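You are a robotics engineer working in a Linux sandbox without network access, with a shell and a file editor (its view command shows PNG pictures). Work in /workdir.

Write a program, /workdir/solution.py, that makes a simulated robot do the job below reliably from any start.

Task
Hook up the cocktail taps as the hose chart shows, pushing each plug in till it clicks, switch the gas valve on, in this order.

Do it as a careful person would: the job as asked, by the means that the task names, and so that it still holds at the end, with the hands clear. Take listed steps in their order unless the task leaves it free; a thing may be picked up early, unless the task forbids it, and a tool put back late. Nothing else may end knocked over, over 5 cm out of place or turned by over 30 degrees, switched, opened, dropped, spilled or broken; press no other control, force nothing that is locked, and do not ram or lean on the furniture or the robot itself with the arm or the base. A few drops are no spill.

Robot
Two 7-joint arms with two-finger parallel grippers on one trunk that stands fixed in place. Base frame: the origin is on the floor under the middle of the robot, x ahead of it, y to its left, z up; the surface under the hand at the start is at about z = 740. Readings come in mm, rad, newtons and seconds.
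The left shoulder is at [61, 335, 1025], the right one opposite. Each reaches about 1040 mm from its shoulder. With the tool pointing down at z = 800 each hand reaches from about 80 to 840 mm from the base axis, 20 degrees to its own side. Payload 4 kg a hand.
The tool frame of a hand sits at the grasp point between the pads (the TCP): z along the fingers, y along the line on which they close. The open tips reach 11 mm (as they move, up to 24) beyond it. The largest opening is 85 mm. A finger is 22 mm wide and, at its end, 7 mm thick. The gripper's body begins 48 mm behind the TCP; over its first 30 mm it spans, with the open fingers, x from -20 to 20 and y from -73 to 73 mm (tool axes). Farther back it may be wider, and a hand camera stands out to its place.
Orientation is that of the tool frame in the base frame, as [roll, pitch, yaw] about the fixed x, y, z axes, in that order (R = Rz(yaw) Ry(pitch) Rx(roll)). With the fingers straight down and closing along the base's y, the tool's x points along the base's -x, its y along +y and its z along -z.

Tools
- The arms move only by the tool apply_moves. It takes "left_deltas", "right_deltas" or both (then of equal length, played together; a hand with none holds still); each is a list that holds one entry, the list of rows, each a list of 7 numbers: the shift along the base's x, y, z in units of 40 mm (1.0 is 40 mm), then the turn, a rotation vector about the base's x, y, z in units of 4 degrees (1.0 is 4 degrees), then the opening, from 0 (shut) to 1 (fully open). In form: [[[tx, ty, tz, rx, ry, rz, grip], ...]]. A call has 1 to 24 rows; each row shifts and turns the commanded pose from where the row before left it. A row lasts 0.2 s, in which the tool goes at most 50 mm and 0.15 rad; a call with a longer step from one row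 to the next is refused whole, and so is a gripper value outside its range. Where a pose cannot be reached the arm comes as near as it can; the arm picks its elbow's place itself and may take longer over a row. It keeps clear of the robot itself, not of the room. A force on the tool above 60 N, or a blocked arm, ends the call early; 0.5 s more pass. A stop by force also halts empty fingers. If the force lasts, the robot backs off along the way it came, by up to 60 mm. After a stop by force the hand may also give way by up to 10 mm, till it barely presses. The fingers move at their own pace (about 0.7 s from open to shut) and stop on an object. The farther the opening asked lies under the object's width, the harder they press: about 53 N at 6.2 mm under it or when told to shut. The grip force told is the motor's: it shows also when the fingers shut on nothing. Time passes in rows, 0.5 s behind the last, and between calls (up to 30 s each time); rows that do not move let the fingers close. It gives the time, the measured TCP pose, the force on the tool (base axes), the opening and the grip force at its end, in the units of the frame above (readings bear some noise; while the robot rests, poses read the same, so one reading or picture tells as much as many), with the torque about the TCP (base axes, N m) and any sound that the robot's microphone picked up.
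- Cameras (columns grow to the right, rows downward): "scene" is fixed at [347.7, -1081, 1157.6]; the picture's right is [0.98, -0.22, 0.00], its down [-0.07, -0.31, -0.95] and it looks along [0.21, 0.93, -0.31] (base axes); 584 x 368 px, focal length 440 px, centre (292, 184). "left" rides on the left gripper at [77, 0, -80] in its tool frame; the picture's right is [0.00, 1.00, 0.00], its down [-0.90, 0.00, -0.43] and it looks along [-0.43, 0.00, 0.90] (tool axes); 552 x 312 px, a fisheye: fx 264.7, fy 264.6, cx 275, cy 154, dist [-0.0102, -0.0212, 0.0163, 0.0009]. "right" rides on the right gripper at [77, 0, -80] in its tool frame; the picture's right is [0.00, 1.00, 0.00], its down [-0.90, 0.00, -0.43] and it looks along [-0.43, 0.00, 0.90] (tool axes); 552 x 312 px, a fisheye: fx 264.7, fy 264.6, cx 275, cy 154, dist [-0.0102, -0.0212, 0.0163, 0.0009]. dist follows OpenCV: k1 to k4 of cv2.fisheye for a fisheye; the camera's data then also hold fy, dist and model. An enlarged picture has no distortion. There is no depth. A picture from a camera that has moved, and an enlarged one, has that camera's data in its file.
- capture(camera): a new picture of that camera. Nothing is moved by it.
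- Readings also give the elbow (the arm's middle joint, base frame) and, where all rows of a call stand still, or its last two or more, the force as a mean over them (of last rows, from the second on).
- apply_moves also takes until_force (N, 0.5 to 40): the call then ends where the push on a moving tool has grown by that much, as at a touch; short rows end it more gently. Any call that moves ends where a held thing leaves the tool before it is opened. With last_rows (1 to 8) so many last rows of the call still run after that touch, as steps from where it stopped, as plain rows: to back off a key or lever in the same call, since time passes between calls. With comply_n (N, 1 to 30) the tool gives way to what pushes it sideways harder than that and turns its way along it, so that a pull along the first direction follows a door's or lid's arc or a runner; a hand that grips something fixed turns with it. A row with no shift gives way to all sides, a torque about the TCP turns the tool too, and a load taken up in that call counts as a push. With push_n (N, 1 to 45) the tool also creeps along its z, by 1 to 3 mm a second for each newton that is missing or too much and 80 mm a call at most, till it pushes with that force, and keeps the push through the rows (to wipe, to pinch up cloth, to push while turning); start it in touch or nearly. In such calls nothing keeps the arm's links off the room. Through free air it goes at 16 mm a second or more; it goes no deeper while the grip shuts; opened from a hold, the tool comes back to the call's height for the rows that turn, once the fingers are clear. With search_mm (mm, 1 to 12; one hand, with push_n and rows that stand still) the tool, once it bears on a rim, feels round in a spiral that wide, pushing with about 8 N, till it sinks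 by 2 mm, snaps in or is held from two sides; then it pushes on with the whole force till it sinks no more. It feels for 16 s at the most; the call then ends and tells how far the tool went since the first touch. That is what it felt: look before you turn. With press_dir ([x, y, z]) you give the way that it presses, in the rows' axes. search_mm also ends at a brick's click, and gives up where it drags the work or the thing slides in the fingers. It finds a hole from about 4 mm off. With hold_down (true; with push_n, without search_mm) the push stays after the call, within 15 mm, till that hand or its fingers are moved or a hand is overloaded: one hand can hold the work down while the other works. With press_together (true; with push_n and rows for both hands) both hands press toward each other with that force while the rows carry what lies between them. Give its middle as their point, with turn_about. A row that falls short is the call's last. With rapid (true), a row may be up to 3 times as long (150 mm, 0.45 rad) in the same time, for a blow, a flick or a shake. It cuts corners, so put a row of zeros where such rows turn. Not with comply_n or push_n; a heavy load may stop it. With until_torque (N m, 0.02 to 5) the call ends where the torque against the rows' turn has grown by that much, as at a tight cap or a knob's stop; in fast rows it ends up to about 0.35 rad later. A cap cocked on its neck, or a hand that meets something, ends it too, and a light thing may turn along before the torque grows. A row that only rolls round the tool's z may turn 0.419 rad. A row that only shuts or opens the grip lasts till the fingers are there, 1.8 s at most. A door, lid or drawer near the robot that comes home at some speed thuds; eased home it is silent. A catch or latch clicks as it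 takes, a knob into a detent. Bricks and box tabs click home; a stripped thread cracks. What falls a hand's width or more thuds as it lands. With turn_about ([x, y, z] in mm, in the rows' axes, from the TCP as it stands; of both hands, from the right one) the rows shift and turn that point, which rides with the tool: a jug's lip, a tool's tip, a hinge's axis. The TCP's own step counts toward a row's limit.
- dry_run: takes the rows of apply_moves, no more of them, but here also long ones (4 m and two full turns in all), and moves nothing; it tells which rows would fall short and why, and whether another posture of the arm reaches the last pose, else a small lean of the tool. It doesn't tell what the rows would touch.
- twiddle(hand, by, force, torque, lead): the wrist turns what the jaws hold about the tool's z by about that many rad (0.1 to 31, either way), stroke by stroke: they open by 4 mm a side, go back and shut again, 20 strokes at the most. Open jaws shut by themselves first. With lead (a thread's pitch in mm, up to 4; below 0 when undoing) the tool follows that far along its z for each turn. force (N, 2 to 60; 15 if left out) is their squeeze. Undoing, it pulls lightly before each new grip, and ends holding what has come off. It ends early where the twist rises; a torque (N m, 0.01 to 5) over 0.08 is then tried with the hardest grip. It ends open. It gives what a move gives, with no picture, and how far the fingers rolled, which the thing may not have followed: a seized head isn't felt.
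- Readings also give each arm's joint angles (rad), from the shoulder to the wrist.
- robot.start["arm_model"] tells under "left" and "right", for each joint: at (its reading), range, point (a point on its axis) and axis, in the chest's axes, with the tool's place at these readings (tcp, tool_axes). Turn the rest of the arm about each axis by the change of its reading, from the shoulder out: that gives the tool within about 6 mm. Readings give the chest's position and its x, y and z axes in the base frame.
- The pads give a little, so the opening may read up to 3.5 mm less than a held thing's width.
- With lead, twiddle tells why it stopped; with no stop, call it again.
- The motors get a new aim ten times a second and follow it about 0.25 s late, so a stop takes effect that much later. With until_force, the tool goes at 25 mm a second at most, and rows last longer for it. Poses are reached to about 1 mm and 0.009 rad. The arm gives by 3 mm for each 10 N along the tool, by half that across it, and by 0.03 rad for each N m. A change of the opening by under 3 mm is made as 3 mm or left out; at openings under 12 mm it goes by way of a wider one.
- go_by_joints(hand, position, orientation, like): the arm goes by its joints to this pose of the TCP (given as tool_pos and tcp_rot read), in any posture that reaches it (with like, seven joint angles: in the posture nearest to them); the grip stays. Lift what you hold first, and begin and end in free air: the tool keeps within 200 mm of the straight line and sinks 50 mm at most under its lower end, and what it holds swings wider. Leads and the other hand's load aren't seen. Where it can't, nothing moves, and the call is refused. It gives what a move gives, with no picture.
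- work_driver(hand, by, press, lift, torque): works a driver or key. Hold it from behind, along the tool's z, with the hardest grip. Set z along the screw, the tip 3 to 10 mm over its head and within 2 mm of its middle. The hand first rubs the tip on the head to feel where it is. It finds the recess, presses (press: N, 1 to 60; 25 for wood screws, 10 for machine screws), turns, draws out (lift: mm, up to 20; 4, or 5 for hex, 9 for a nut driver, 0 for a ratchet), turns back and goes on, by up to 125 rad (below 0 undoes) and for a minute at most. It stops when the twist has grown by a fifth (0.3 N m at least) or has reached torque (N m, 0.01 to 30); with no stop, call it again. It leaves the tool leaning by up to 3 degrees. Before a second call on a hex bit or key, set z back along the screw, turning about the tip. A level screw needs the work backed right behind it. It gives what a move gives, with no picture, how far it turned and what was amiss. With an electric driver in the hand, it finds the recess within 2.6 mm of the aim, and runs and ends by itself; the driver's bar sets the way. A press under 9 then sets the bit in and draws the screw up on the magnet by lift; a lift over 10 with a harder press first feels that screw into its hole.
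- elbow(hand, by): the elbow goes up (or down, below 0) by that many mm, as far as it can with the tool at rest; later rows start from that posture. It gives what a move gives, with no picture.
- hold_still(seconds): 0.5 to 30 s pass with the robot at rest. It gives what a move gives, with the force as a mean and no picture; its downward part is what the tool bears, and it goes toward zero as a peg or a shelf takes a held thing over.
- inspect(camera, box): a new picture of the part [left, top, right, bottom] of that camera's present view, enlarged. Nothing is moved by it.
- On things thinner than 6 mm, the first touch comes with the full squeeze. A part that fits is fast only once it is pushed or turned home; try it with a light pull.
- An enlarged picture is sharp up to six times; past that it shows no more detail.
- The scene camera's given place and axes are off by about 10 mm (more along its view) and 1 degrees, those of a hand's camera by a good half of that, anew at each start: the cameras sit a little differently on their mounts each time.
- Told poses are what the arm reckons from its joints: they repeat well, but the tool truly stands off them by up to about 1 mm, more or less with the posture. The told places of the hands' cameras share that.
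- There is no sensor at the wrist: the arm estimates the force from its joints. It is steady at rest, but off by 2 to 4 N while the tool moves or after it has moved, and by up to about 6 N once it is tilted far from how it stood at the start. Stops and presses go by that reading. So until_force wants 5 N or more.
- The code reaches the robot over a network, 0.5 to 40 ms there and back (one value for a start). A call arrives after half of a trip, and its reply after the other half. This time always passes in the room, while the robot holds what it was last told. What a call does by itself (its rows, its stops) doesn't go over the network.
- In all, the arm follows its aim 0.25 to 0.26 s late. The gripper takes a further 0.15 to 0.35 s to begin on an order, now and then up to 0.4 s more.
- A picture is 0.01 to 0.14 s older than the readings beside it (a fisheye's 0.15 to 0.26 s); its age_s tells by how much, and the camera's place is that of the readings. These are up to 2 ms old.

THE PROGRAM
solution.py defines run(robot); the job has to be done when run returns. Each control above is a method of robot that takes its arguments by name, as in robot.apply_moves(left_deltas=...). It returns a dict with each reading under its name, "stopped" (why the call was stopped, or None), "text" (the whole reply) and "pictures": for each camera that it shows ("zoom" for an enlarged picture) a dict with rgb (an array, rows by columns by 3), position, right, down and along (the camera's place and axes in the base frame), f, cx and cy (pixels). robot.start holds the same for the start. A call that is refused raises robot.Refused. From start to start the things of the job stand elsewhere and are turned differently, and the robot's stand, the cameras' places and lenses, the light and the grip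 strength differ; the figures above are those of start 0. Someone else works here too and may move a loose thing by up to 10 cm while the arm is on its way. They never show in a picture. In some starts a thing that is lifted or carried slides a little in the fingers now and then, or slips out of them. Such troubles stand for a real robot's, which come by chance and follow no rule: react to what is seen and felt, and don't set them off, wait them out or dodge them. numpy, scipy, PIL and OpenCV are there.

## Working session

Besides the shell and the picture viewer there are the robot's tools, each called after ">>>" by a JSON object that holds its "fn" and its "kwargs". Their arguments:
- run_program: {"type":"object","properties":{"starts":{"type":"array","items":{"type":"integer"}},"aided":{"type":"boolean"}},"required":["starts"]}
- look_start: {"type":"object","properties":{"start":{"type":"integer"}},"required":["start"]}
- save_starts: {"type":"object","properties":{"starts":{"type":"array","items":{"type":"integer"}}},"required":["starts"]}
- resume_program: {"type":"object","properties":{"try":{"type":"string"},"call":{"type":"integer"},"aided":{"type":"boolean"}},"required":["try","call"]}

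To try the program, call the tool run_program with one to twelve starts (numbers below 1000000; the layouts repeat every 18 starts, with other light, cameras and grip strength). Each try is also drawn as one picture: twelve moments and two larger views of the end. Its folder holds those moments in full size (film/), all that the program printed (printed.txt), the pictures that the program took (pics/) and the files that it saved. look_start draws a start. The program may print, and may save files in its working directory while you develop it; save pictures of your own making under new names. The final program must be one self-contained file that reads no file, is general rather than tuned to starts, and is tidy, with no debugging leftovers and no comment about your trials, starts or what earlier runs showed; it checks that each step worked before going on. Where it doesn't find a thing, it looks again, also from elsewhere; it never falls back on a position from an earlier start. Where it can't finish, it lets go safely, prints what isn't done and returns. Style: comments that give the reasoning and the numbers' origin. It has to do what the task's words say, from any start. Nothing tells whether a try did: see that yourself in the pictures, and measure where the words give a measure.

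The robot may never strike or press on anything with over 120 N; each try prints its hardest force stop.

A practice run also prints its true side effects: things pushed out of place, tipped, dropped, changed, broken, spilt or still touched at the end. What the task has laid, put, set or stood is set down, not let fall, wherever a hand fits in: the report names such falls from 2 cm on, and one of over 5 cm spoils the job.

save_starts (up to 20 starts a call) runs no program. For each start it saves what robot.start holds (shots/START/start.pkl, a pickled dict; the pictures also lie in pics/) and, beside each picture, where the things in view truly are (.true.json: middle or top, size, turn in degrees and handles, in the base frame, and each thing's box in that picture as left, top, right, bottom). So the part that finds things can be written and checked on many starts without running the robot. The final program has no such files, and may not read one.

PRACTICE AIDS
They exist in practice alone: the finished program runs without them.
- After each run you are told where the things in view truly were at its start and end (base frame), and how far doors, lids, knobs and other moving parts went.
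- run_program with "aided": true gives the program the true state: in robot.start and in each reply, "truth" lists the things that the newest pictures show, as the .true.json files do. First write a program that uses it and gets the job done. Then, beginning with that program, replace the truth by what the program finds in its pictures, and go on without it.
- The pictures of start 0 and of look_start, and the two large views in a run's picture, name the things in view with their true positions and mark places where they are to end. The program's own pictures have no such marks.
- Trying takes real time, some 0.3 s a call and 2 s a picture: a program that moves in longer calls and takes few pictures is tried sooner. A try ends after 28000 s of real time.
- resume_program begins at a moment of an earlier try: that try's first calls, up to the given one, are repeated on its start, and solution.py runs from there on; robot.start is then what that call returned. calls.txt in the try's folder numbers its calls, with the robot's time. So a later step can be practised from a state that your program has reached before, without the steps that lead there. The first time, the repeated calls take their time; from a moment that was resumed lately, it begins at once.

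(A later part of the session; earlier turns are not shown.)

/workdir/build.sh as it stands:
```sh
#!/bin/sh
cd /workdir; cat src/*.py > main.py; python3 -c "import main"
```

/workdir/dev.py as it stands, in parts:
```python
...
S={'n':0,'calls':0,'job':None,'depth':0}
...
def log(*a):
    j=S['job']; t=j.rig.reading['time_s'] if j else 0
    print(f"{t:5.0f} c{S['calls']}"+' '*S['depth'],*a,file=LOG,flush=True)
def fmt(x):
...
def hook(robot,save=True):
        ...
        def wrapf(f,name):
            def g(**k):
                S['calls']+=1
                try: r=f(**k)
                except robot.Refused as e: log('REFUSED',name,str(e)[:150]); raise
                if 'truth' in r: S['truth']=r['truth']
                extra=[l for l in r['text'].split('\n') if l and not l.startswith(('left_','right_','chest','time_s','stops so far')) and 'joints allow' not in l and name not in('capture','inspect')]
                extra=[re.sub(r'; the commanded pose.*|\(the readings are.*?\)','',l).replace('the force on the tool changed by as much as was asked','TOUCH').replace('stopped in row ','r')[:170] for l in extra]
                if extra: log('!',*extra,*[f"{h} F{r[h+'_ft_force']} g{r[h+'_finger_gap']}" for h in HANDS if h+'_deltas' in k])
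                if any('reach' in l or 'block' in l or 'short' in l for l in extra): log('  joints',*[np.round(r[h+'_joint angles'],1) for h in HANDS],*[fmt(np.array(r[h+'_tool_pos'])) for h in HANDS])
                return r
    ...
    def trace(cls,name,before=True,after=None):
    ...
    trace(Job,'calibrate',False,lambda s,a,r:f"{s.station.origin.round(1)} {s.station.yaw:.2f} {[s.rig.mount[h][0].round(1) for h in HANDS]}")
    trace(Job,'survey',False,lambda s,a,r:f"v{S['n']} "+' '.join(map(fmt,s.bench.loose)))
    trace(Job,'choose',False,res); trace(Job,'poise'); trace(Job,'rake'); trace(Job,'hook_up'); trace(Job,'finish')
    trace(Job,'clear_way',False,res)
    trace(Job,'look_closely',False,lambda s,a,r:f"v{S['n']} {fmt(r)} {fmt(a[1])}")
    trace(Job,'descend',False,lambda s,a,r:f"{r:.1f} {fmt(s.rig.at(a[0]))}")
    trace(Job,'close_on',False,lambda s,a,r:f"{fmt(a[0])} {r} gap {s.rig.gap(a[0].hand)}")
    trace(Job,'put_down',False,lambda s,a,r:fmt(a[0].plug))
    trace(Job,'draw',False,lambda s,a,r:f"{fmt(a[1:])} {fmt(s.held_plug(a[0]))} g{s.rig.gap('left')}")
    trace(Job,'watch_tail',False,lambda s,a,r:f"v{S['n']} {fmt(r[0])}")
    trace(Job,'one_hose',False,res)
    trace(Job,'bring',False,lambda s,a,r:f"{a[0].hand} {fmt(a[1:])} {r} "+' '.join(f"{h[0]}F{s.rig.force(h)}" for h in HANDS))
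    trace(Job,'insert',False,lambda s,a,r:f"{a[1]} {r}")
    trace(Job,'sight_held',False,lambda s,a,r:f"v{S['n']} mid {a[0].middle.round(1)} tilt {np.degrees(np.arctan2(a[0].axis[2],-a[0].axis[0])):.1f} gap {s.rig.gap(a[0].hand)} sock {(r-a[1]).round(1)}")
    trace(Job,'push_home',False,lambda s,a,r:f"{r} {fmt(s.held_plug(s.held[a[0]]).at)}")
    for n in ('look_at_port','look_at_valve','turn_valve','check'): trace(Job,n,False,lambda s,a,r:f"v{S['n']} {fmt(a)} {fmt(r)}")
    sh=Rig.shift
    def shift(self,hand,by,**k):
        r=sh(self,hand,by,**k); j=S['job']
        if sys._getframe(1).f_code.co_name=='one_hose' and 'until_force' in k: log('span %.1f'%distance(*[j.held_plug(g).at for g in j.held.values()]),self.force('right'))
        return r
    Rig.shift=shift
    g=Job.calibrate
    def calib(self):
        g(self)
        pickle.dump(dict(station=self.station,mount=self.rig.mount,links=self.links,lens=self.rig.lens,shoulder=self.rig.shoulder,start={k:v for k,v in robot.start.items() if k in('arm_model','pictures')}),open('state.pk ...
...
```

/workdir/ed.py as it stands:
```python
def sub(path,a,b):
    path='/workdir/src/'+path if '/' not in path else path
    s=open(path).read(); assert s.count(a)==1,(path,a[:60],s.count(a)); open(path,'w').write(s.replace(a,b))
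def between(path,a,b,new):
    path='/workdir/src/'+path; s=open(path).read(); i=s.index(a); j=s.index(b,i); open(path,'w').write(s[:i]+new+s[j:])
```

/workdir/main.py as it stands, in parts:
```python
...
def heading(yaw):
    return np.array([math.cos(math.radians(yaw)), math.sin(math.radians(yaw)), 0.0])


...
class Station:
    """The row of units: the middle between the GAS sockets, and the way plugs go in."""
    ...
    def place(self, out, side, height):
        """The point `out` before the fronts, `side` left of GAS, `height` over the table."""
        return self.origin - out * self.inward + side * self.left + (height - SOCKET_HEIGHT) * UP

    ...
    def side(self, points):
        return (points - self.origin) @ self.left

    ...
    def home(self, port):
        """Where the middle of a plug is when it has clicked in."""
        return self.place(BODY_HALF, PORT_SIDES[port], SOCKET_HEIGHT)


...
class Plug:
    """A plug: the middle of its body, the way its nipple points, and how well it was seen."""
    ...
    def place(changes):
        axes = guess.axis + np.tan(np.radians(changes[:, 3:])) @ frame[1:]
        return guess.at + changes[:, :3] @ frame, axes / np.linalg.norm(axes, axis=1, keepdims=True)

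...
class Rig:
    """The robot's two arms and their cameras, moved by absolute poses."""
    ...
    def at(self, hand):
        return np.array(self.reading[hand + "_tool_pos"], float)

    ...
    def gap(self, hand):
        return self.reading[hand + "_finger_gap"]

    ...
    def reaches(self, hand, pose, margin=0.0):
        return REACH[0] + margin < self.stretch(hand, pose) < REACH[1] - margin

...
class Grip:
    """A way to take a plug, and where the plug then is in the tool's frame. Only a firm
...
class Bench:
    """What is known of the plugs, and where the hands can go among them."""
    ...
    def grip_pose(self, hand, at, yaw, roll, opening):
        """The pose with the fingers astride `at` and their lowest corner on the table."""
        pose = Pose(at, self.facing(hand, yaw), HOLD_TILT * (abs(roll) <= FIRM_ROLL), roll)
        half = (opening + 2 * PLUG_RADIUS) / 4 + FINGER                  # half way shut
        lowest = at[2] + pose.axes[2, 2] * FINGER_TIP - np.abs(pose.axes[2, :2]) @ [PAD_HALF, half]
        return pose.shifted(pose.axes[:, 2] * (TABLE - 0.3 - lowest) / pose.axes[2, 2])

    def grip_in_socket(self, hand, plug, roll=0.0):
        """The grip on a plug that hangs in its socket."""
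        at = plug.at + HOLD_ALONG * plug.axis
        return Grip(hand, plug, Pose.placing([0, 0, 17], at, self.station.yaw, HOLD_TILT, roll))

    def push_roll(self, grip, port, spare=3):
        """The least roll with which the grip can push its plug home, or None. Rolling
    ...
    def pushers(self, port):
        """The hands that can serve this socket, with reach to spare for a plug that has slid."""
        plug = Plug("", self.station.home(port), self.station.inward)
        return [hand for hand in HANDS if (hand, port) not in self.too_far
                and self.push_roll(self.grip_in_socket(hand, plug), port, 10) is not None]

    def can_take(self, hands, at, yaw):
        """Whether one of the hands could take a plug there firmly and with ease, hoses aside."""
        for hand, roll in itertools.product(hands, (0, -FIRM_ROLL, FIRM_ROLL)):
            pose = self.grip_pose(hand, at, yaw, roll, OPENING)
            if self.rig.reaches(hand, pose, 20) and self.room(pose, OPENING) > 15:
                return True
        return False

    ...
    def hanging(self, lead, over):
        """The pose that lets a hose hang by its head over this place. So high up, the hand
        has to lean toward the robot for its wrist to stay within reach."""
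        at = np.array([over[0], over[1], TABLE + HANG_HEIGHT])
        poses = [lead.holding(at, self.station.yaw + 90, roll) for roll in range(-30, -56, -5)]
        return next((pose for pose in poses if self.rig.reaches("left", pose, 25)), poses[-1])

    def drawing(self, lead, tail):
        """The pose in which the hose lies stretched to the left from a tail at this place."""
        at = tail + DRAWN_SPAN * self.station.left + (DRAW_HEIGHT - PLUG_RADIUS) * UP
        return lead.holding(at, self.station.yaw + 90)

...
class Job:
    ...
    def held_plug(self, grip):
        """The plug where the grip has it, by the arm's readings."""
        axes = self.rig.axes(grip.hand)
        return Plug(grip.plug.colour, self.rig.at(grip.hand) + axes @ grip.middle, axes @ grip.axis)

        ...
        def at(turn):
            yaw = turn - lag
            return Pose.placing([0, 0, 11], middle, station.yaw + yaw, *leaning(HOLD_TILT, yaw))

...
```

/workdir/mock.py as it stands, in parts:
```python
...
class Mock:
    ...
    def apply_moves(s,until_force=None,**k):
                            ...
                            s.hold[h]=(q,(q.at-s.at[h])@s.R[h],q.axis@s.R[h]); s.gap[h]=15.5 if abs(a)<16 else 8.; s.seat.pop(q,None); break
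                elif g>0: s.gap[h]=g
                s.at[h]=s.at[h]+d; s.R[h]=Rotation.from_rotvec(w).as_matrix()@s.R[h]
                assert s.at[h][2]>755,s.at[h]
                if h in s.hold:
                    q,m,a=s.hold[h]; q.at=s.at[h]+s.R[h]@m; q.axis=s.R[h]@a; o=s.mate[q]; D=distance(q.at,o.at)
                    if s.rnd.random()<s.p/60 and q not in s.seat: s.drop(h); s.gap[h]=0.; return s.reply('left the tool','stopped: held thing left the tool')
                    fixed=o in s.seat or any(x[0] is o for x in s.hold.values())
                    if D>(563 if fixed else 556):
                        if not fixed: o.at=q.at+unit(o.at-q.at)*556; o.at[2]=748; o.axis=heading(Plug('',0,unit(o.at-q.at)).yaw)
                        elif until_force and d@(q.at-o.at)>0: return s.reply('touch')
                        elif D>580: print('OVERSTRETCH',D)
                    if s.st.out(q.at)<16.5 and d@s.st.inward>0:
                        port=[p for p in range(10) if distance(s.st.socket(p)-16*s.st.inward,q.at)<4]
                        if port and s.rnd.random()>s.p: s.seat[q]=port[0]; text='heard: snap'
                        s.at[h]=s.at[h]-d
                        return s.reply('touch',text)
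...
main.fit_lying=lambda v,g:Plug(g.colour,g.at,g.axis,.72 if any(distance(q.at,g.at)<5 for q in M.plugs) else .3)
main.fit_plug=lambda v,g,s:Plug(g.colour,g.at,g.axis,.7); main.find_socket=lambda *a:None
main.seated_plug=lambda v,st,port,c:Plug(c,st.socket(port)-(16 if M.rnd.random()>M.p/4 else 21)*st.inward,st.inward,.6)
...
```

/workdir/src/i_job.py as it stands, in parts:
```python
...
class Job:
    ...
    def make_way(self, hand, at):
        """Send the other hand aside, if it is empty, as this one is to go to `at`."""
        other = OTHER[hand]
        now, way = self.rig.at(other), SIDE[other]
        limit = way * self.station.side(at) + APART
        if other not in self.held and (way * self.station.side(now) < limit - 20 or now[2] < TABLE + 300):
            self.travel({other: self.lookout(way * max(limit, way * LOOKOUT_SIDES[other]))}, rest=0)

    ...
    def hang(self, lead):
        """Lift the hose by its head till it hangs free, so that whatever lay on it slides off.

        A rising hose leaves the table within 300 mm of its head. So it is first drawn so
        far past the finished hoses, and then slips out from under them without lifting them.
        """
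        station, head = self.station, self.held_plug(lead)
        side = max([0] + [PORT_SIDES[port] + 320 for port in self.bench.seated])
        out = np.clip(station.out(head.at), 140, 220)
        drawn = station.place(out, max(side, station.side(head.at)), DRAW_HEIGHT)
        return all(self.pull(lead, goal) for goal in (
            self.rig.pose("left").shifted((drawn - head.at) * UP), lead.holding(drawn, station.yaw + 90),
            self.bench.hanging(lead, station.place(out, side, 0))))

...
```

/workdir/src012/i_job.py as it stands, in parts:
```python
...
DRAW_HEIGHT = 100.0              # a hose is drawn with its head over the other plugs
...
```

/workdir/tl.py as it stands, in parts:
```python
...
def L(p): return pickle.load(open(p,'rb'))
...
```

```bash
cd /workdir && python3 - <<'EOF'
from ed import *
sub('/workdir/mock.py',"                    if D>(563 if fixed else 556):","                    if q.at[2]>740+527 and not fixed: o.at=np.array([*(q.at-79*heading(q.yaw))[:2],748.]); o.axis=-heading(q.yaw)\n                    elif D>(563 if fixed else 556):")
sub('/workdir/mock.py',"main.fit_plug=lambda v,g,s:","main.fit_held=lambda v,g:")
sub('/workdir/dev.py',"""    trace(Job,'draw',False,lambda s,a,r:f"{fmt(a[1:])} {fmt(s.held_plug(a[0]))} g{s.rig.gap('left')}")
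""","""    def J(s,h): return ''.join(str(np.round(s.rig.reading[h+'_joint angles'],1).tolist()).split())
    trace(Job,'hang',False,lambda s,a,r:f"{r} {fmt(s.held_plug(a[0]).at)} g{s.rig.gap('left')} {J(s,'left')}")
    trace(Job,'lay_down',False,lambda s,a,r:f"v{S['n']} {fmt(r)} {fmt(s.held_plug(a[0]).at)} {J(s,'left')}")
""")
sub('/workdir/dev.py',"""    sh=Rig.shift
""","""    mv=Rig.move
    def move(self,paths,*a,**k):
        r=mv(self,paths,*a,**k); fr=sys._getframe(1).f_code.co_name
        if not r and not self.reading['stopped']: log('SHORT',fr,*[f"{h} {fmt(self.at(h))} want {fmt(p[-1].at)} {np.round(self.reading[h+'_joint angles'],1).tolist()}" for h,p in paths.items()])
        return r
    Rig.move=move
    sh=Rig.shift
""")
sub('/workdir/dev.py',"and 'joints allow' not in l and","and not l.startswith(('left joints allow','right joints allow')) and")
EOF
./py mock.py "range(18)" 0 0 2>&1 | grep -v "All hoses" | tr '\n' '|'; ./py mock.py "[2]" 0 0 >/dev/null; python3 lg.py /tmp/mk/log.txt | cut -c1-900
```

```text
0 ok 559 near 418|1 ok 584 near 418|2 ok 640 near 408|3 ok 620 near 418|4 ok 625 near 414|5 ok 610 near 418|6 ok 587 near 418|7 ok 583 near 417|8 ok 579 near 418|9 ok 615 near 418|10 ok 603 near 418|11 ok 603 near 418|12 ok 633 near 258|13 ok 590 near 418|14 ok 637 near 417|15 ok 632 near 329|16 ok 610 near 418|17 ok 585 near 418|0 calibrate [720.5 190. 795. ] 0.00 [array([ 75.8, -0.8, -79.6]), array([ 76.1, -0.6, -79. ])]
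0 hook_up (5 9 white)
1 survey v9 <r 194,-30> <r 34,-125 y87> <r 53,-676 y-93> <r 213,-573 y-106> <w 90,0> <w 245,-219 y103> <w 238,-106> <w 117,-549 y-92> <w 127,-756 y-82> <w 251,-655 y-93> | 5 rake L <r 34,-125 y87> | 17 clear_way True
21 survey v16 <r 194,-30> <r 89,-125 y87> <r 213,-573 y-106> <r 53,-676 y-93> <w 90,0> <w 238,-106> <w 245,-219 y103> <w 127,-756 y-82> <w 251,-655 y-93> <w 117,-549 y-92> | 31 cl [L firm r0 c2] T 15.5 | 60 hang True (220.0,-0.0,585.0) g15.5 [0,1,-1,1,-2,-1,0] | 74 lay_down v18 (195.0,-102.0,8.0) (195.0,446.0,100.0) [0,1,-1,1,-2,-1,0] | 77 wt v20 <w 195,-103> | 87 cl [R firm r0 c2] T 15.5
121 hook_up (7 8 white)
124 survey v28 <r 194,-30> <r 89,-125 y87> <r 213,-573 y-106> <r 53,-676 y-93> <w 245,-219 y103> <w 117,-549 y-92> <w 127,-756 y-82> <w 90,0> | 133 cl [L firm r0 c2] T 15.5 | 167 hang True (220.0,-0.0,585.0) g15.5 [0,1,-1,1,-2,-1,0] | 181 lay_down v30 (195.0,-102.0,8.0) (195.0,446.0,100.0) [0,1,-1,1,-2,-1,0] | 184 wt v32 <w 195,-103> | 194 cl [R firm r0 c2] T 15.5 | 228 put_down <w 170,-230 y80>
231 survey v40 <r 194,-30> <r 89,-125 y87> <r 213,-573 y-106> <r 53,-676 y-93> <w 90,0> <w 170,-230 y80> <w 117,-549 y-92> | 231 finish 7 8 white | 242 cl [R firm r0 c2] T 15.5
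256 hook_up (3 6 white)
259 survey v49 <r 194,-30> <r 53,-676 y-93> <r 89,-125 y87> <r 213,-573 y-106> <w 117,-549 y-92> <w 90,0> | 268 cl [L firm r0 c2] T 15.5 | 295 hang True (140.0,-0.0,585.0) g15.5 [0,1,-1,1,-2,-1,0] | 309 lay_down v51 (195.0,-102.0,8.0) (195.0,446.0,100.0) [0,1,-1,1,-2,-1,0] | 313 wt v52 <w 195,-103> | 322 cl [R firm r0 c2] T 15.5
353 hook_up (1 4 red)
356 survey v60 <r 194,-30> <r 213,-573 y-106> <r 53,-676 y-93> <r 89,-125 y87> | 365 cl [L firm r0 c2] T 15.5 | 381 put_down <r 90,85> | 381 clear_way True
384 survey v67 <r 194,-30> <r 213,-573 y-106> <r 90,85> <r 64,-469 y-87> | 394 cl [L firm r0 c2] T 15.5 | 425 hang True (193.5,120.0,585.0) g15.5 [0,1,-1,1,-2,-1,0] | 442 lay_down v69 (195.0,-102.0,8.0) (195.0,446.0,100.0) [0,1,-1,1,-2,-1,0] | 445 wt v70 <r 195,-103> | 454 cl [R firm r0 c2] T 15.5
485 hook_up (0 2 red)
487 survey v77 <r 90,85> <r 64,-469 y-87> | 497 cl [L firm r0 c2] T 15.5 | 530 hang True (140.0,290.0,585.0) g15.5 [0,1,-1,1,-2,-1,0] | 550 lay_down v79 (195.0,-102.0,8.0) (195.0,446.0,100.0) [0,1,-1,1,-2,-1,0] | 554 wt v81 <r 195,-103> | 563 cl [R firm r0 c2] T 15.5 | 614 check v94 () True | 619 look_at_valve v95 () ((-35.5,0.0,136.0) 0) | 635 turn_valve v95 ((-35.5,0.0,136.0) 0 0.8) None | 638 look_at_valve v96 () ((-35.5,0.0,136.0) 90)
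```

```bash
cd /workdir && for l in 12 15; do ./py mock.py "[$l]" 0 0 >/dev/null; grep -B3 -A1 NEAR /tmp/mk/log.txt | cut -c1-170 | head -12; echo; done; cat > /tmp/t7.py <<'EOF'
from tl import *
class R0:
    def __init__(s): s.start=L('shots/0/start.pkl')
rig=Rig(R0())
for x0,y0 in((520,190),(620,265),(720,340)):
    st=Station(np.array([x0,y0,795.]),0); b=Bench(rig,st); p=Plug('red',st.place(200,0,8),st.left); lead=Grip('left',p,b.grip_pose('left',p.at-2*st.left,90,0,28))
    print(x0,y0,[(k,[(h[0],int(b.push_roll(b.grip_in_socket(h,Plug('',st.home(k),st.inward)),k))) for h in b.pushers(k)]) for k in range(10)])
    for out in range(100,291,38):
        row=''
        for y in range(40,201,8):
            spot=np.array([x0-out,y,748.])
            row+='R' if not all(b.can_take(['right'],spot,-90+t) for t in(-12,12)) else 'H' if not rig.reaches('left',b.hanging(lead,spot+50*st.left),10) else 'D' if not rig.reaches('left',b.drawing(lead,spot),10) else '.'
        print(out,row)
EOF
./py /tmp/t7.py | tr -d "' "
```

```text
   75 c20  hang -> True (220.0,-0.0,585.0) g15.5 [0,1,-1,1,-2,-1,0]
   89 c25  lay_down -> v15 (195.0,-102.0,8.0) (195.0,446.0,100.0) [0,1,-1,1,-2,-1,0]
   92 c26  watch_tail -> v16 None
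   94 c29  NEAR 278 (201.0,117.3,467.6) (223.0,-142.0,370.0)
  113 c30  NEAR 268 (203.3,-4.3,599.3) (223.0,-142.0,370.0)
  121 c30  hang -> True (195.0,0.0,585.0) g15.5 [0,1,-1,1,-2,-1,0]


520190[(0,[(l,0),(r,0)]),(1,[(l,0),(r,0)]),(2,[(l,0),(r,0)]),(3,[(l,0),(r,0)]),(4,[(l,0),(r,0)]),(5,[(l,0),(r,0)]),(6,[(l,-12),(r,0)]),(7,[(l,-24),(r,0)]),(8,[(r,0)]),(9,[(r,0)])]
100.....................
138.....................
176.....................
214.....................
252.....................
290.....................
620265[(0,[(l,0),(r,27)]),(1,[(l,0),(r,18)]),(2,[(l,0),(r,0)]),(3,[(l,0),(r,0)]),(4,[(l,0),(r,0)]),(5,[(l,0),(r,0)]),(6,[(l,-12),(r,0)]),(7,[(l,-24),(r,0)]),(8,[(r,0)]),(9,[(r,0)])]
100...............RRRRRR
138..................RRR
176.....................
214.....................
252.....................
290.....................
720340[(0,[(l,0)]),(1,[(l,0)]),(2,[(l,0),(r,36)]),(3,[(l,0),(r,24)]),(4,[(l,0),(r,3)]),(5,[(l,-3),(r,0)]),(6,[(l,-24),(r,0)]),(7,[(l,-36),(r,0)]),(8,[(r,0)]),(9,[(r,0)])]
100...RRRRRRRRRRRRRRRRRR
138........RRRRRRRRRRRRR
176............RRRRRRRRR
214................RRRRR
252...................RR
290.....................
```

```bash
cd /workdir && python3 - <<'EOF'
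from ed import *
sub('i_job.py','''        drawn = station.place(out, max(side, station.side(head.at)), DRAW_HEIGHT)
''','''        drawn = station.place(out, max(side, station.side(head.at)), DRAW_HEIGHT)
        self.make_way("left", station.place(out, side, 0))
''')
EOF
./build.sh; ./py mock.py "range(18)" 0.08 5 2>&1 | grep -v "All hoses" | tr '\n' '|'; cat solution.py
```

```text
0 ok 840 near 347|Stopped: the hose from GAS A to SOUR GAS can't be hooked up|Not done: plug into GAS A, gas valve on|1 FAIL 717 near 390|2 ok 970 near 233|3 ok 1117 near 399|4 ok 829 near 405|5 ok 745 near 250|6 ok 904 near 415|7 ok 892 near 224|8 ok 1009 near 289|9 ok 831 near 224|10 ok 658 near 418|11 ok 725 near 400|12 ok 693 near 414|Stopped: the hose from GAS A to SOUR GAS can't be hooked up|Not done: plug into GAS A, plug into SOUR GAS, gas valve on|13 FAIL 1271 near 418|14 ok 960 near 179|15 ok 695 near 414|16 ok 694 near 414|17 ok 760 near 195|import sys; sys.path.insert(0,'/workdir')
import dev
def run(robot): dev.run(robot)
```

>>> {"fn": "run_program", "kwargs": {"starts": [14,16,7,13], "aided": true}}

```text
start 14: the program ran to its end; ended at 1866 s after 796 calls; force stops 0; side effects: none; picture: runs/016_start14/film.png
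truly, at the start (base frame, mm): red hose middle [439.0, -95.0, 744.0]; red plug middle [374.0, 175.0, 748.0], turned 13.0 degrees; red plug middle [503.0, -365.0, 748.0], turned 12.0 degrees; red hose middle [397.0, -249.0, 746.0]; red plug middle [296.0, 3.0, 754.0], turned 34.0 degrees; red plug middle [428.0, -522.0, 748.0], turned -178.0 degrees; white hose middle [467.0, -15.0, 744.0]; white plug middle [415.0, 258.0, 748.0], turned 11.0 degrees; white plug middle [519.0, -287.0, 748.0], turned -8.0 degrees; white hose middle [358.0, -188.0, 744.0]; white plug middle [353.0, 90.0, 748.0], turned 1.0 degrees; white plug middle [361.0, -465.0, 748.0], turned -169.0 degrees; white hose middle [304.0, -85.0, 744.0]; white plug middle [312.0, 192.0, 748.0], turned -2.0 degrees; white plug middle [296.0, -363.0, 748.0], turned -19.0 degrees; gas valve middle [606.0, 190.0, 876.0], turned to 0.0 degrees (shut 0.0, open 90.0)
truly, at the end (base frame, mm): red hose middle [428.0, 23.0, 768.0]; red plug middle [557.0, 160.0, 795.0], turned -87.0 degrees; red plug middle [557.0, -120.0, 795.0], turned -93.0 degrees; red hose middle [417.0, 130.0, 773.0]; red plug middle [557.0, 220.0, 795.0], turned 87.0 degrees; red plug middle [557.0, 50.0, 795.0], turned 91.0 degrees; white hose middle [428.0, -152.0, 767.0]; white plug middle [557.0, -10.0, 795.0], turned -88.0 degrees; white plug middle [558.0, -290.0, 795.0], turned 96.0 degrees; white hose middle [440.0, -352.0, 766.0]; white plug middle [557.0, -180.0, 795.0], turned -86.0 degrees; white plug middle [557.0, -519.0, 795.0], turned -138.0 degrees; white hose middle [414.0, -400.0, 772.0]; white plug middle [557.0, -349.0, 795.0], turned -91.0 degrees; white plug middle [557.0, -460.0, 795.0], turned -88.0 degrees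; gas valve middle [606.0, 190.0, 876.0], turned to 90.0 degrees (shut 0.0, open 90.0)
truly, parts that move: gas valve turns from 0 (shut) to 90 (open) degrees: 0 at the start, 0 to 90 on the way, 90 at the end
All hoses are in and the gas is on.
seated [0, 1, 2, 3, 4, 5, 6, 7, 8, 9] real 5555

start 16: the program ran to its end; ended at 1502 s after 768 calls; force stops 0; side effects: none; picture: runs/016_start16/film.png
truly, at the start (base frame, mm): red hose middle [497.0, -84.0, 746.0]; red plug middle [555.0, 183.0, 748.0], turned -29.0 degrees; red plug middle [499.0, -360.0, 748.0], turned -174.0 degrees; red hose middle [447.0, -84.0, 746.0]; red plug middle [421.0, 191.0, 747.0], turned 9.0 degrees; red plug middle [443.0, -362.0, 749.0], turned -172.0 degrees; white hose middle [516.0, 103.0, 744.0]; white plug middle [488.0, 377.0, 748.0], turned -1.0 degrees; white plug middle [543.0, -172.0, 748.0], turned 0.0 degrees; white hose middle [345.0, -160.0, 744.0]; white plug middle [328.0, 117.0, 748.0], turned 3.0 degrees; white plug middle [361.0, -437.0, 748.0], turned -10.0 degrees; white hose middle [376.0, 25.0, 744.0]; white plug middle [360.0, 302.0, 748.0], turned 4.0 degrees; white plug middle [389.0, -252.0, 748.0], turned -176.0 degrees; gas valve middle [606.0, 290.0, 876.0], turned to 0.0 degrees (shut 0.0, open 90.0)
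truly, at the end (base frame, mm): red hose middle [418.0, 230.0, 773.0]; red plug middle [557.0, 320.0, 795.0], turned 76.0 degrees; red plug middle [557.0, 150.0, 795.0], turned 89.0 degrees; red hose middle [428.0, 120.0, 771.0]; red plug middle [557.0, 260.0, 795.0], turned -88.0 degrees; red plug middle [557.0, -20.0, 795.0], turned -90.0 degrees; white hose middle [415.0, -302.0, 769.0]; white plug middle [558.0, -250.0, 795.0], turned -89.0 degrees; white plug middle [557.0, -360.0, 795.0], turned 91.0 degrees; white hose middle [428.0, -50.0, 767.0]; white plug middle [557.0, 90.0, 795.0], turned -83.0 degrees; white plug middle [557.0, -190.0, 795.0], turned 98.0 degrees; white hose middle [440.0, -251.0, 767.0]; white plug middle [557.0, -80.0, 795.0], turned -84.0 degrees; white plug middle [557.0, -420.0, 795.0], turned 98.0 degrees; gas valve middle [606.0, 290.0, 876.0], turned to 90.0 degrees (shut 0.0, open 90.0)
truly, parts that move: gas valve turns from 0 (shut) to 90 (open) degrees: 0 at the start, 0 to 90 on the way, 90 at the end
All hoses are in and the gas is on.
seated [0, 1, 2, 3, 4, 5, 6, 7, 8, 9] real 3841

start 7: the program ran to its end; ended at 773 s after 341 calls; force stops 0; side effects: none; picture: runs/016_start7/film.png
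truly, at the start (base frame, mm): red hose middle [518.0, 130.0, 744.0]; red plug middle [512.0, 408.0, 748.0], turned 1.0 degrees; red plug middle [524.0, -147.0, 748.0], turned 0.0 degrees; red hose middle [443.0, -111.0, 744.0]; red plug middle [389.0, 161.0, 748.0], turned 11.0 degrees; red plug middle [496.0, -383.0, 748.0], turned 10.0 degrees; white hose middle [385.0, 2.0, 744.0]; white plug middle [343.0, 276.0, 748.0], turned 9.0 degrees; white plug middle [427.0, -272.0, 748.0], turned -11.0 degrees; white hose middle [368.0, -130.0, 744.0]; white plug middle [333.0, 145.0, 748.0], turned 7.0 degrees; white plug middle [402.0, -406.0, 748.0], turned -13.0 degrees; white hose middle [295.0, -2.0, 744.0]; white plug middle [289.0, 275.0, 748.0], turned 1.0 degrees; white plug middle [300.0, -280.0, 748.0], turned -19.0 degrees; gas valve middle [606.0, 290.0, 876.0], turned to 0.0 degrees (shut 0.0, open 90.0)
truly, at the end (base frame, mm): red hose middle [418.0, 239.0, 768.0]; red plug middle [557.0, 320.0, 795.0], turned -94.0 degrees; red plug middle [557.0, 150.0, 795.0], turned -90.0 degrees; red hose middle [429.0, 120.0, 768.0]; red plug middle [557.0, 260.0, 795.0], turned -94.0 degrees; red plug middle [557.0, -20.0, 795.0], turned 90.0 degrees; white hose middle [440.0, -252.0, 767.0]; white plug middle [556.0, -80.0, 795.0], turned -48.0 degrees; white plug middle [557.0, -420.0, 795.0], turned 91.0 degrees; white hose middle [428.0, -50.0, 767.0]; white plug middle [557.0, 90.0, 795.0], turned -90.0 degrees; white plug middle [557.0, -190.0, 795.0], turned 92.0 degrees; white hose middle [415.0, -296.0, 770.0]; white plug middle [557.0, -250.0, 795.0], turned -92.0 degrees; white plug middle [557.0, -360.0, 795.0], turned -83.0 degrees; gas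 valve middle [606.0, 290.0, 876.0], turned to 90.0 degrees (shut 0.0, open 90.0)
truly, parts that move: gas valve turns from 0 (shut) to 90 (open) degrees: 0 at the start, 0 to 90 on the way, 90 at the end
All hoses are in and the gas is on.
seated [0, 1, 2, 3, 4, 5, 6, 7, 8, 9] real 2012

start 13: the program ran to its end; ended at 836 s after 381 calls; force stops 0; side effects: none; picture: runs/016_start13/film.png
truly, at the start (base frame, mm): red hose middle [587.0, 75.0, 744.0]; red plug middle [556.0, 349.0, 748.0], turned 4.0 degrees; red plug middle [657.0, -193.0, 748.0], turned -156.0 degrees; red hose middle [494.0, -97.0, 744.0]; red plug middle [483.0, 181.0, 748.0], turned 2.0 degrees; red plug middle [503.0, -374.0, 748.0], turned -178.0 degrees; white hose middle [534.0, 0.0, 744.0]; white plug middle [510.0, 275.0, 748.0], turned -2.0 degrees; white plug middle [613.0, -264.0, 748.0], turned -156.0 degrees; white hose middle [551.0, -178.0, 746.0]; white plug middle [649.0, 77.0, 748.0], turned -56.0 degrees; white plug middle [513.0, -450.0, 748.0], turned 175.0 degrees; white hose middle [418.0, -157.0, 744.0]; white plug middle [404.0, 121.0, 748.0], turned 3.0 degrees; white plug middle [430.0, -434.0, 748.0], turned -18.0 degrees; gas valve middle [706.0, 290.0, 876.0], turned to 0.0 degrees (shut 0.0, open 90.0)
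truly, at the end (base frame, mm): red hose middle [518.0, 239.0, 768.0]; red plug middle [657.0, 320.0, 795.0], turned -152.0 degrees; red plug middle [657.0, 150.0, 795.0], turned -91.0 degrees; red hose middle [528.0, 122.0, 769.0]; red plug middle [657.0, 260.0, 795.0], turned -84.0 degrees; red plug middle [657.0, -20.0, 795.0], turned 95.0 degrees; white hose middle [515.0, -302.0, 770.0]; white plug middle [657.0, -250.0, 795.0], turned -90.0 degrees; white plug middle [657.0, -360.0, 795.0], turned 88.0 degrees; white hose middle [528.0, -50.0, 768.0]; white plug middle [657.0, 90.0, 795.0], turned -89.0 degrees; white plug middle [657.0, -190.0, 795.0], turned -93.0 degrees; white hose middle [540.0, -250.0, 767.0]; white plug middle [657.0, -80.0, 795.0], turned -58.0 degrees; white plug middle [657.0, -419.0, 795.0], turned 110.0 degrees; gas valve middle [706.0, 290.0, 876.0], turned to 90.0 degrees (shut 0.0, open 90.0)
truly, parts that move: gas valve turns from 0 (shut) to 90 (open) degrees: 0 at the start, 0 to 90 on the way, 90 at the end
All hoses are in and the gas is on.
seated [0, 1, 2, 3, 4, 5, 6, 7, 8, 9] real 2120
```

```bash
cd /workdir; python3 lg.py 016_start7 | sed 's/\[[-0-9.,]*\]//g' | cut -c1-1300; echo; python3 lg.py 016_start13 | sed 's/\[[-0-9.,]*\]//g'| cut -c1-1300
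```

```text
28 poise R | 43 calibrate [569.5 290.2 795.1] -0.16 [array([ 80.6, 2.6, -79.7]), array([ 77. , 4.5, -72.5])]
43 hook_up (5 9 white)
49 survey v14 <r 58,114 y91> <r 45,-432 y-89> <r 74,-669 y-80> <r 180,-132 y101> <w 237,-149 y98> <w 144,-558 y-81> <w 281,-19 y92> <w 169,-692 y-83> <w 227,-17 y97> <w 271,-566 y-89> | 67 cl [L firm r0 c1] T 16.1 | 93 hang True (221.3,0.2,585.7) g16.1  | 109 lay_down v16 (107.0,-194.5,8.1) (108.1,353.3,99.7)  | 112 wt v17 <w 109,-181> | 123 cl [R firm r0 c2] T 15.6 | 151 SHORT shift R (6.7,-711.0,186.5) want (24.9,-711.4,181.4) [-0.8, 0.8, -1.1, 1.6, -2.4, -1.1, -0.4]
167 hook_up (7 8 white)
170 survey v24 <r 58,114> <r 179,-132 y101> <r 74,-669 y-80> <r 45,-431 y-89> <w 236,-149 y99> <w 281,-19> <w 168,-691 y-83> <w 270,-565 y-89> | 187 cl [L firm r5 c3] T 15.6 | 215 hang True (219.8,0.2,584.7) g15.6  | 231 lay_down v26 (107.0,-194.5,8.1) (105.8,352.5,100.0)  | 234 wt v27 <w 77,-180 y-85> | 245 cl [R firm r0 c2] T 16.1 | 274 SHORT shift R (9.0,-648.6,186.7) want (27.0,-648.4,182.7) [-0.7, 0.7, -1.1, 1.6, -2.4, -1.1, -0.6] | 294 SHORT shift L (7.5,-501.7,182.7) want (26.8,-510.2,179.9) [0.6, 1.1, -0.9, 0.7, -2.4, -1.3, -1.1]
294 hook_up (3 6 white)
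298 survey v34 <r 46,-431 y-89> <r 58,114 y91> <r 180,-132 y101> <r 74,-669 y-80> <w 237,-149 y99> <w 169,-691 y-83> | 315 cl [L firm r0 c1] T 16.1 | 332 put_down <r 180,86> | 332 clear_way True
336 survey v39 <r 180,86> <r 114,-454 y-80> <r 58,113 y91> <r 46,-431> <w 236,-149 y99> <w 169,-692 y-83> | 351 cl [L firm r0 c1] T 16.1 | 382 hang True (219.1,-0.5,584.5) g16.1  | 398 lay_down v41 (219.0,-210.5,8.1) (219.4,337.6,101.1)  | 401 wt v42 <w 210,-196> | 413 cl [R firm r0 c2] T 16.1 | 441 SHORT shift R (8.0,-480.3,187.2) want (26.6,-478.8,182.4) [-0.3, 0.8, -1.0, 1.5, -2.4, -1.2, -0.9] | 461 SHORT shift L (7.9,-202.6,187.7) want (22.3,-202.5,183.5) [0.1, 0.8, -0.9, 1.3, -2.4, -1.2, -1.0]
461 hook_up (1 4 red)
464 survey v50 <r 180,86> <r 59,114 y91> <r 45,-436 y-84> <r 113,-454 y-82 s0.56> | 477 cl [L firm r0 c1] T 16.1 | 504 hang True (180.9,119.4,584.6) g16.1  | 525 lay_down v52 (211.0,-186.5,8.1) (211.6,360.6,99.1)  | 529 wt v53 <r 216,-174> | 540 cl [R firm r0 c2] T 15.6 | 566 SHORT shift R (-0.3,-315.8,187.3) want (20.6,-310.1,180.9) [0.1, 0.9, -1.0, 1.2, -2.3, -1.4, -1.0] | 586 SHORT shift L (17.5,-29.2,184.4) want (29.2,-30.6,182.6) [2.5, -0.9, 1.7, 1.7, -2.1, -1.3, -0.9]
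586 hook_up (0 2 red) | 586 poise L
598 survey v61 <r 58,114 y91> <r 45,-438 y-75> | 611 cl [L firm r0 c2] T 16.1 | 644 hang True (140.9,290.0,584.6) g15.6  | 666 lay_down v63 (251.0,-210.5,8.1) (252.4,337.2,99.8)  | 670 wt v64 <r 276,-196 y-94> | 681 cl [R firm r0 c2] T 15.6 | 706 SHORT shift R (2.5,-151.8,187.5) want (21.4,-140.0,181.5) [0.6, 1.1, -0.8, 0.5, -2.4, -1.6, -1.0] | 716 sight_held v67 mid [-2.8 0.9 17. ] tilt 4.5 gap 15.1 sock [0. 1. 0.2] | 748 check v77 () True | 752 look_at_valve v78 () ((-38.0,0.9,136.1) 0.2) | 762 ! r19 (L hand): the torque grew by the amount asked L F[-0.8, -1.0, -1.2] g42.0 | 766 ! r3 (L hand): the held thing L the tool L F[0.2, -2.2, -1.8] g41.5 | 769 turn_valve v78 ((-38.0,0.9,136.1) 0.2 0.8) None | 771 look_at_valve v79 () ((-40.3,0.6,136.1) 89.8)

28 poise R | 44 calibrate [669.8 290.7 795. ] -0.05 [array([ 74.8, -6.5, -66.8]), array([ 79.8, -1.9, -93.9])]
44 hook_up (5 9 white)
50 survey v14 <r 167,-661 y-88> <r 13,-478 y-68> <r 112,55 y92> <r 186,-113 y92> <w 21,-217 y63> <w 156,-736 y-95> <w 159,-19 y87> <w 58,-550 y-66> <w 264,-173 y93> <w 238,-721 y-94> | 60 rake L <w 23,-216 y60> | 74 clear_way True | 74 poise L
85 survey v19 <r 166,-661 y-89> <r 18,-469 y-59> <r 112,55 y89> <r 186,-113 y91> <w 156,-739 y-95> <w 110,-193 y82> <w 159,-19 y88> <w 58,-551 y-66> <w 238,-721 y-93> <w 264,-173 y93> | 100 cl [L firm r0 c1] T 16.1 | 132 hang True (219.4,0.7,584.4) g16.1  | 148 lay_down v21 (235.0,-202.9,8.0) (235.4,345.2,99.6)  | 152 wt v22 <w 259,-188 y-95> | 164 cl [R a30 o18 tow r0 c30] T 8.1 | 171 put_down <w 220,-185 y-95 s0.65> | 180 cl [R firm r0 c2] T 16.1 | 208 SHORT shift R (18.1,-710.0,185.9) want (29.6,-710.1,182.9) [-0.6, 0.9, -0.9, 1.2, -2.5, -1.2, -0.3] | 226 SHORT shift L (26.4,-357.2,185.9) want (30.3,-370.6,183.0)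 [0.4, 1.1, -0.8, 0.6, -2.4, -1.5, -0.9]
226 hook_up (7 8 white)
229 survey v34 <r 19,-470 y-60> <r 167,-661 y-88> <r 112,55> <r 185,-113> <w 157,-739 y-95> <w 110,-193 y80> <w 58,-551 y-66> <w 159,-19 y88> | 246 cl [L firm r0 c2] T 16.1 | 272 hang True (161.2,-1.0,583.7) g16.1  | 288 lay_down v36 (235.0,-202.9,8.0) (236.3,345.2,100.1)  | 291 wt v37 <w 236,-188 y-92> | 303 cl [R firm r0 c2] T 16.1 | 331 SHORT shift R (10.8,-650.2,188.5) want (23.5,-649.3,182.9) [-0.5, 0.8, -0.9, 1.2, -2.5, -1.2, -0.4] | 349 joints [ 0.4 1.4 -1.1 0.6 -2.5 -1. -0.8] [-1.1 0.7 -1. 1. -2.6 -1.7 0.4] (14.2,-530.4,69.9) (223.4,-960.1,370.3)
354 hook_up (3 6 white)
358 survey v47 <r 18,-470 y-60> <r 112,55> <r 186,-113 y91> <r 166,-661> <w 156,-727 y-96> <w 107,-181 y85> | 374 cl [L a30 o18 tow r0 c30] T 8.1 | 386 put_down <w 230,-170 y90 s0.66> | 395 cl [L firm r0 c2] T 14.7 | 427 hang True (221.4,0.5,584.7) g14.7  | 442 lay_down v50 (235.0,-202.9,8.0) (236.3,344.9,99.8)  | 445 wt v51 <w 236,-189 y-92> | 457 cl [R a30 o18 tow r0 c30] T 7.6 | 465 put_down <w 281,-185 y-88 s0.67> | 473 cl [R firm r0 c2] T 15.6 | 500 SHORT shift R (12.0,-483.5,187.8) want (30.5,-480.3,183.1) [-0.1, 0.9, -0.8, 1.2, -2.5, -1.2, -0.6] | 519 SHORT shift L (15.4,-198.0,186.7) want (28.8,-200.7,183.3) [0.1, 0.9, -0.8, 1.0, -2.5, -1.3, -0.7]
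519 hook_up (1 4 red)
522 survey v60 <r 112,55> <r 186,-113> <r 166,-661 y-91> | 536 cl [L firm r0 c2] T 16.1 | 571 hang True (185.8,120.3,586.6) g16.1  | 589 lay_down v62 (211.0,-186.9,8.0) (211.4,361.6,100.3)  | 593 wt v63 <r 214,-172 y-92> | 606 cl [R firm r0 c2] T 16.1 | 630 SHORT shift R (18.0,-311.2,185.7) want (31.5,-309.0,182.6) [0.3, 1.0, -0.8, 0.8, -2.4, -1.4, -0.8] | 651 ! r5 (L hand): the arm was blocked (hand on something outside) L F[-0.7, 1.2, -0.6] g28.1 | 651 joints [-0.2 1. -0.8 1. -2.5 -1.4 -0.5] [-0.8 0.3 -1.1 1.4 -2.9 -1.5 -0.3] (10.1,-34.0,138.4) (223.3,-621.2,368.9)
653 hook_up (0 2 red)
656 survey v74 <r 112,55> | 669 cl [L firm r0 c2] T 16.1 | 704 hang True (139.2,289.8,585.5) g16.1  | 726 lay_down v76 (251.0,-210.9,8.0) (252.2,336.8,100.1)  | 729 wt v77 <r 257,-197 y-91> | 741 cl [R firm r0 c2] T 16.1 | 767 SHORT shift R (12.8,-181.4,186.9) want (23.6,-165.0,181.5) [0.4, 1.1, -0.8, 0.6, -2.5, -1.4, -0.8] | 787 SHORT shift L (19.0,31.2,186.0) want (30.2,30.7,181.6) [-0.5, 1.1, -1.4, 1.3, -2.0, -1.5, -0.7] | 810 check v90 () True | 815 look_at_valve v91 () ((-38.7,0.5,136.0) -0.5) | 824 ! r19 (L hand): the torque grew by the amount asked L F[0.3, 0.3, -0.8] g42.3 | 831 turn_valve v91 ((-38.7,0.5,136.0) -0.5 0.8) None | 833 look_at_valve v92 () ((-40.6,0.3,136.0) 90.4)
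```

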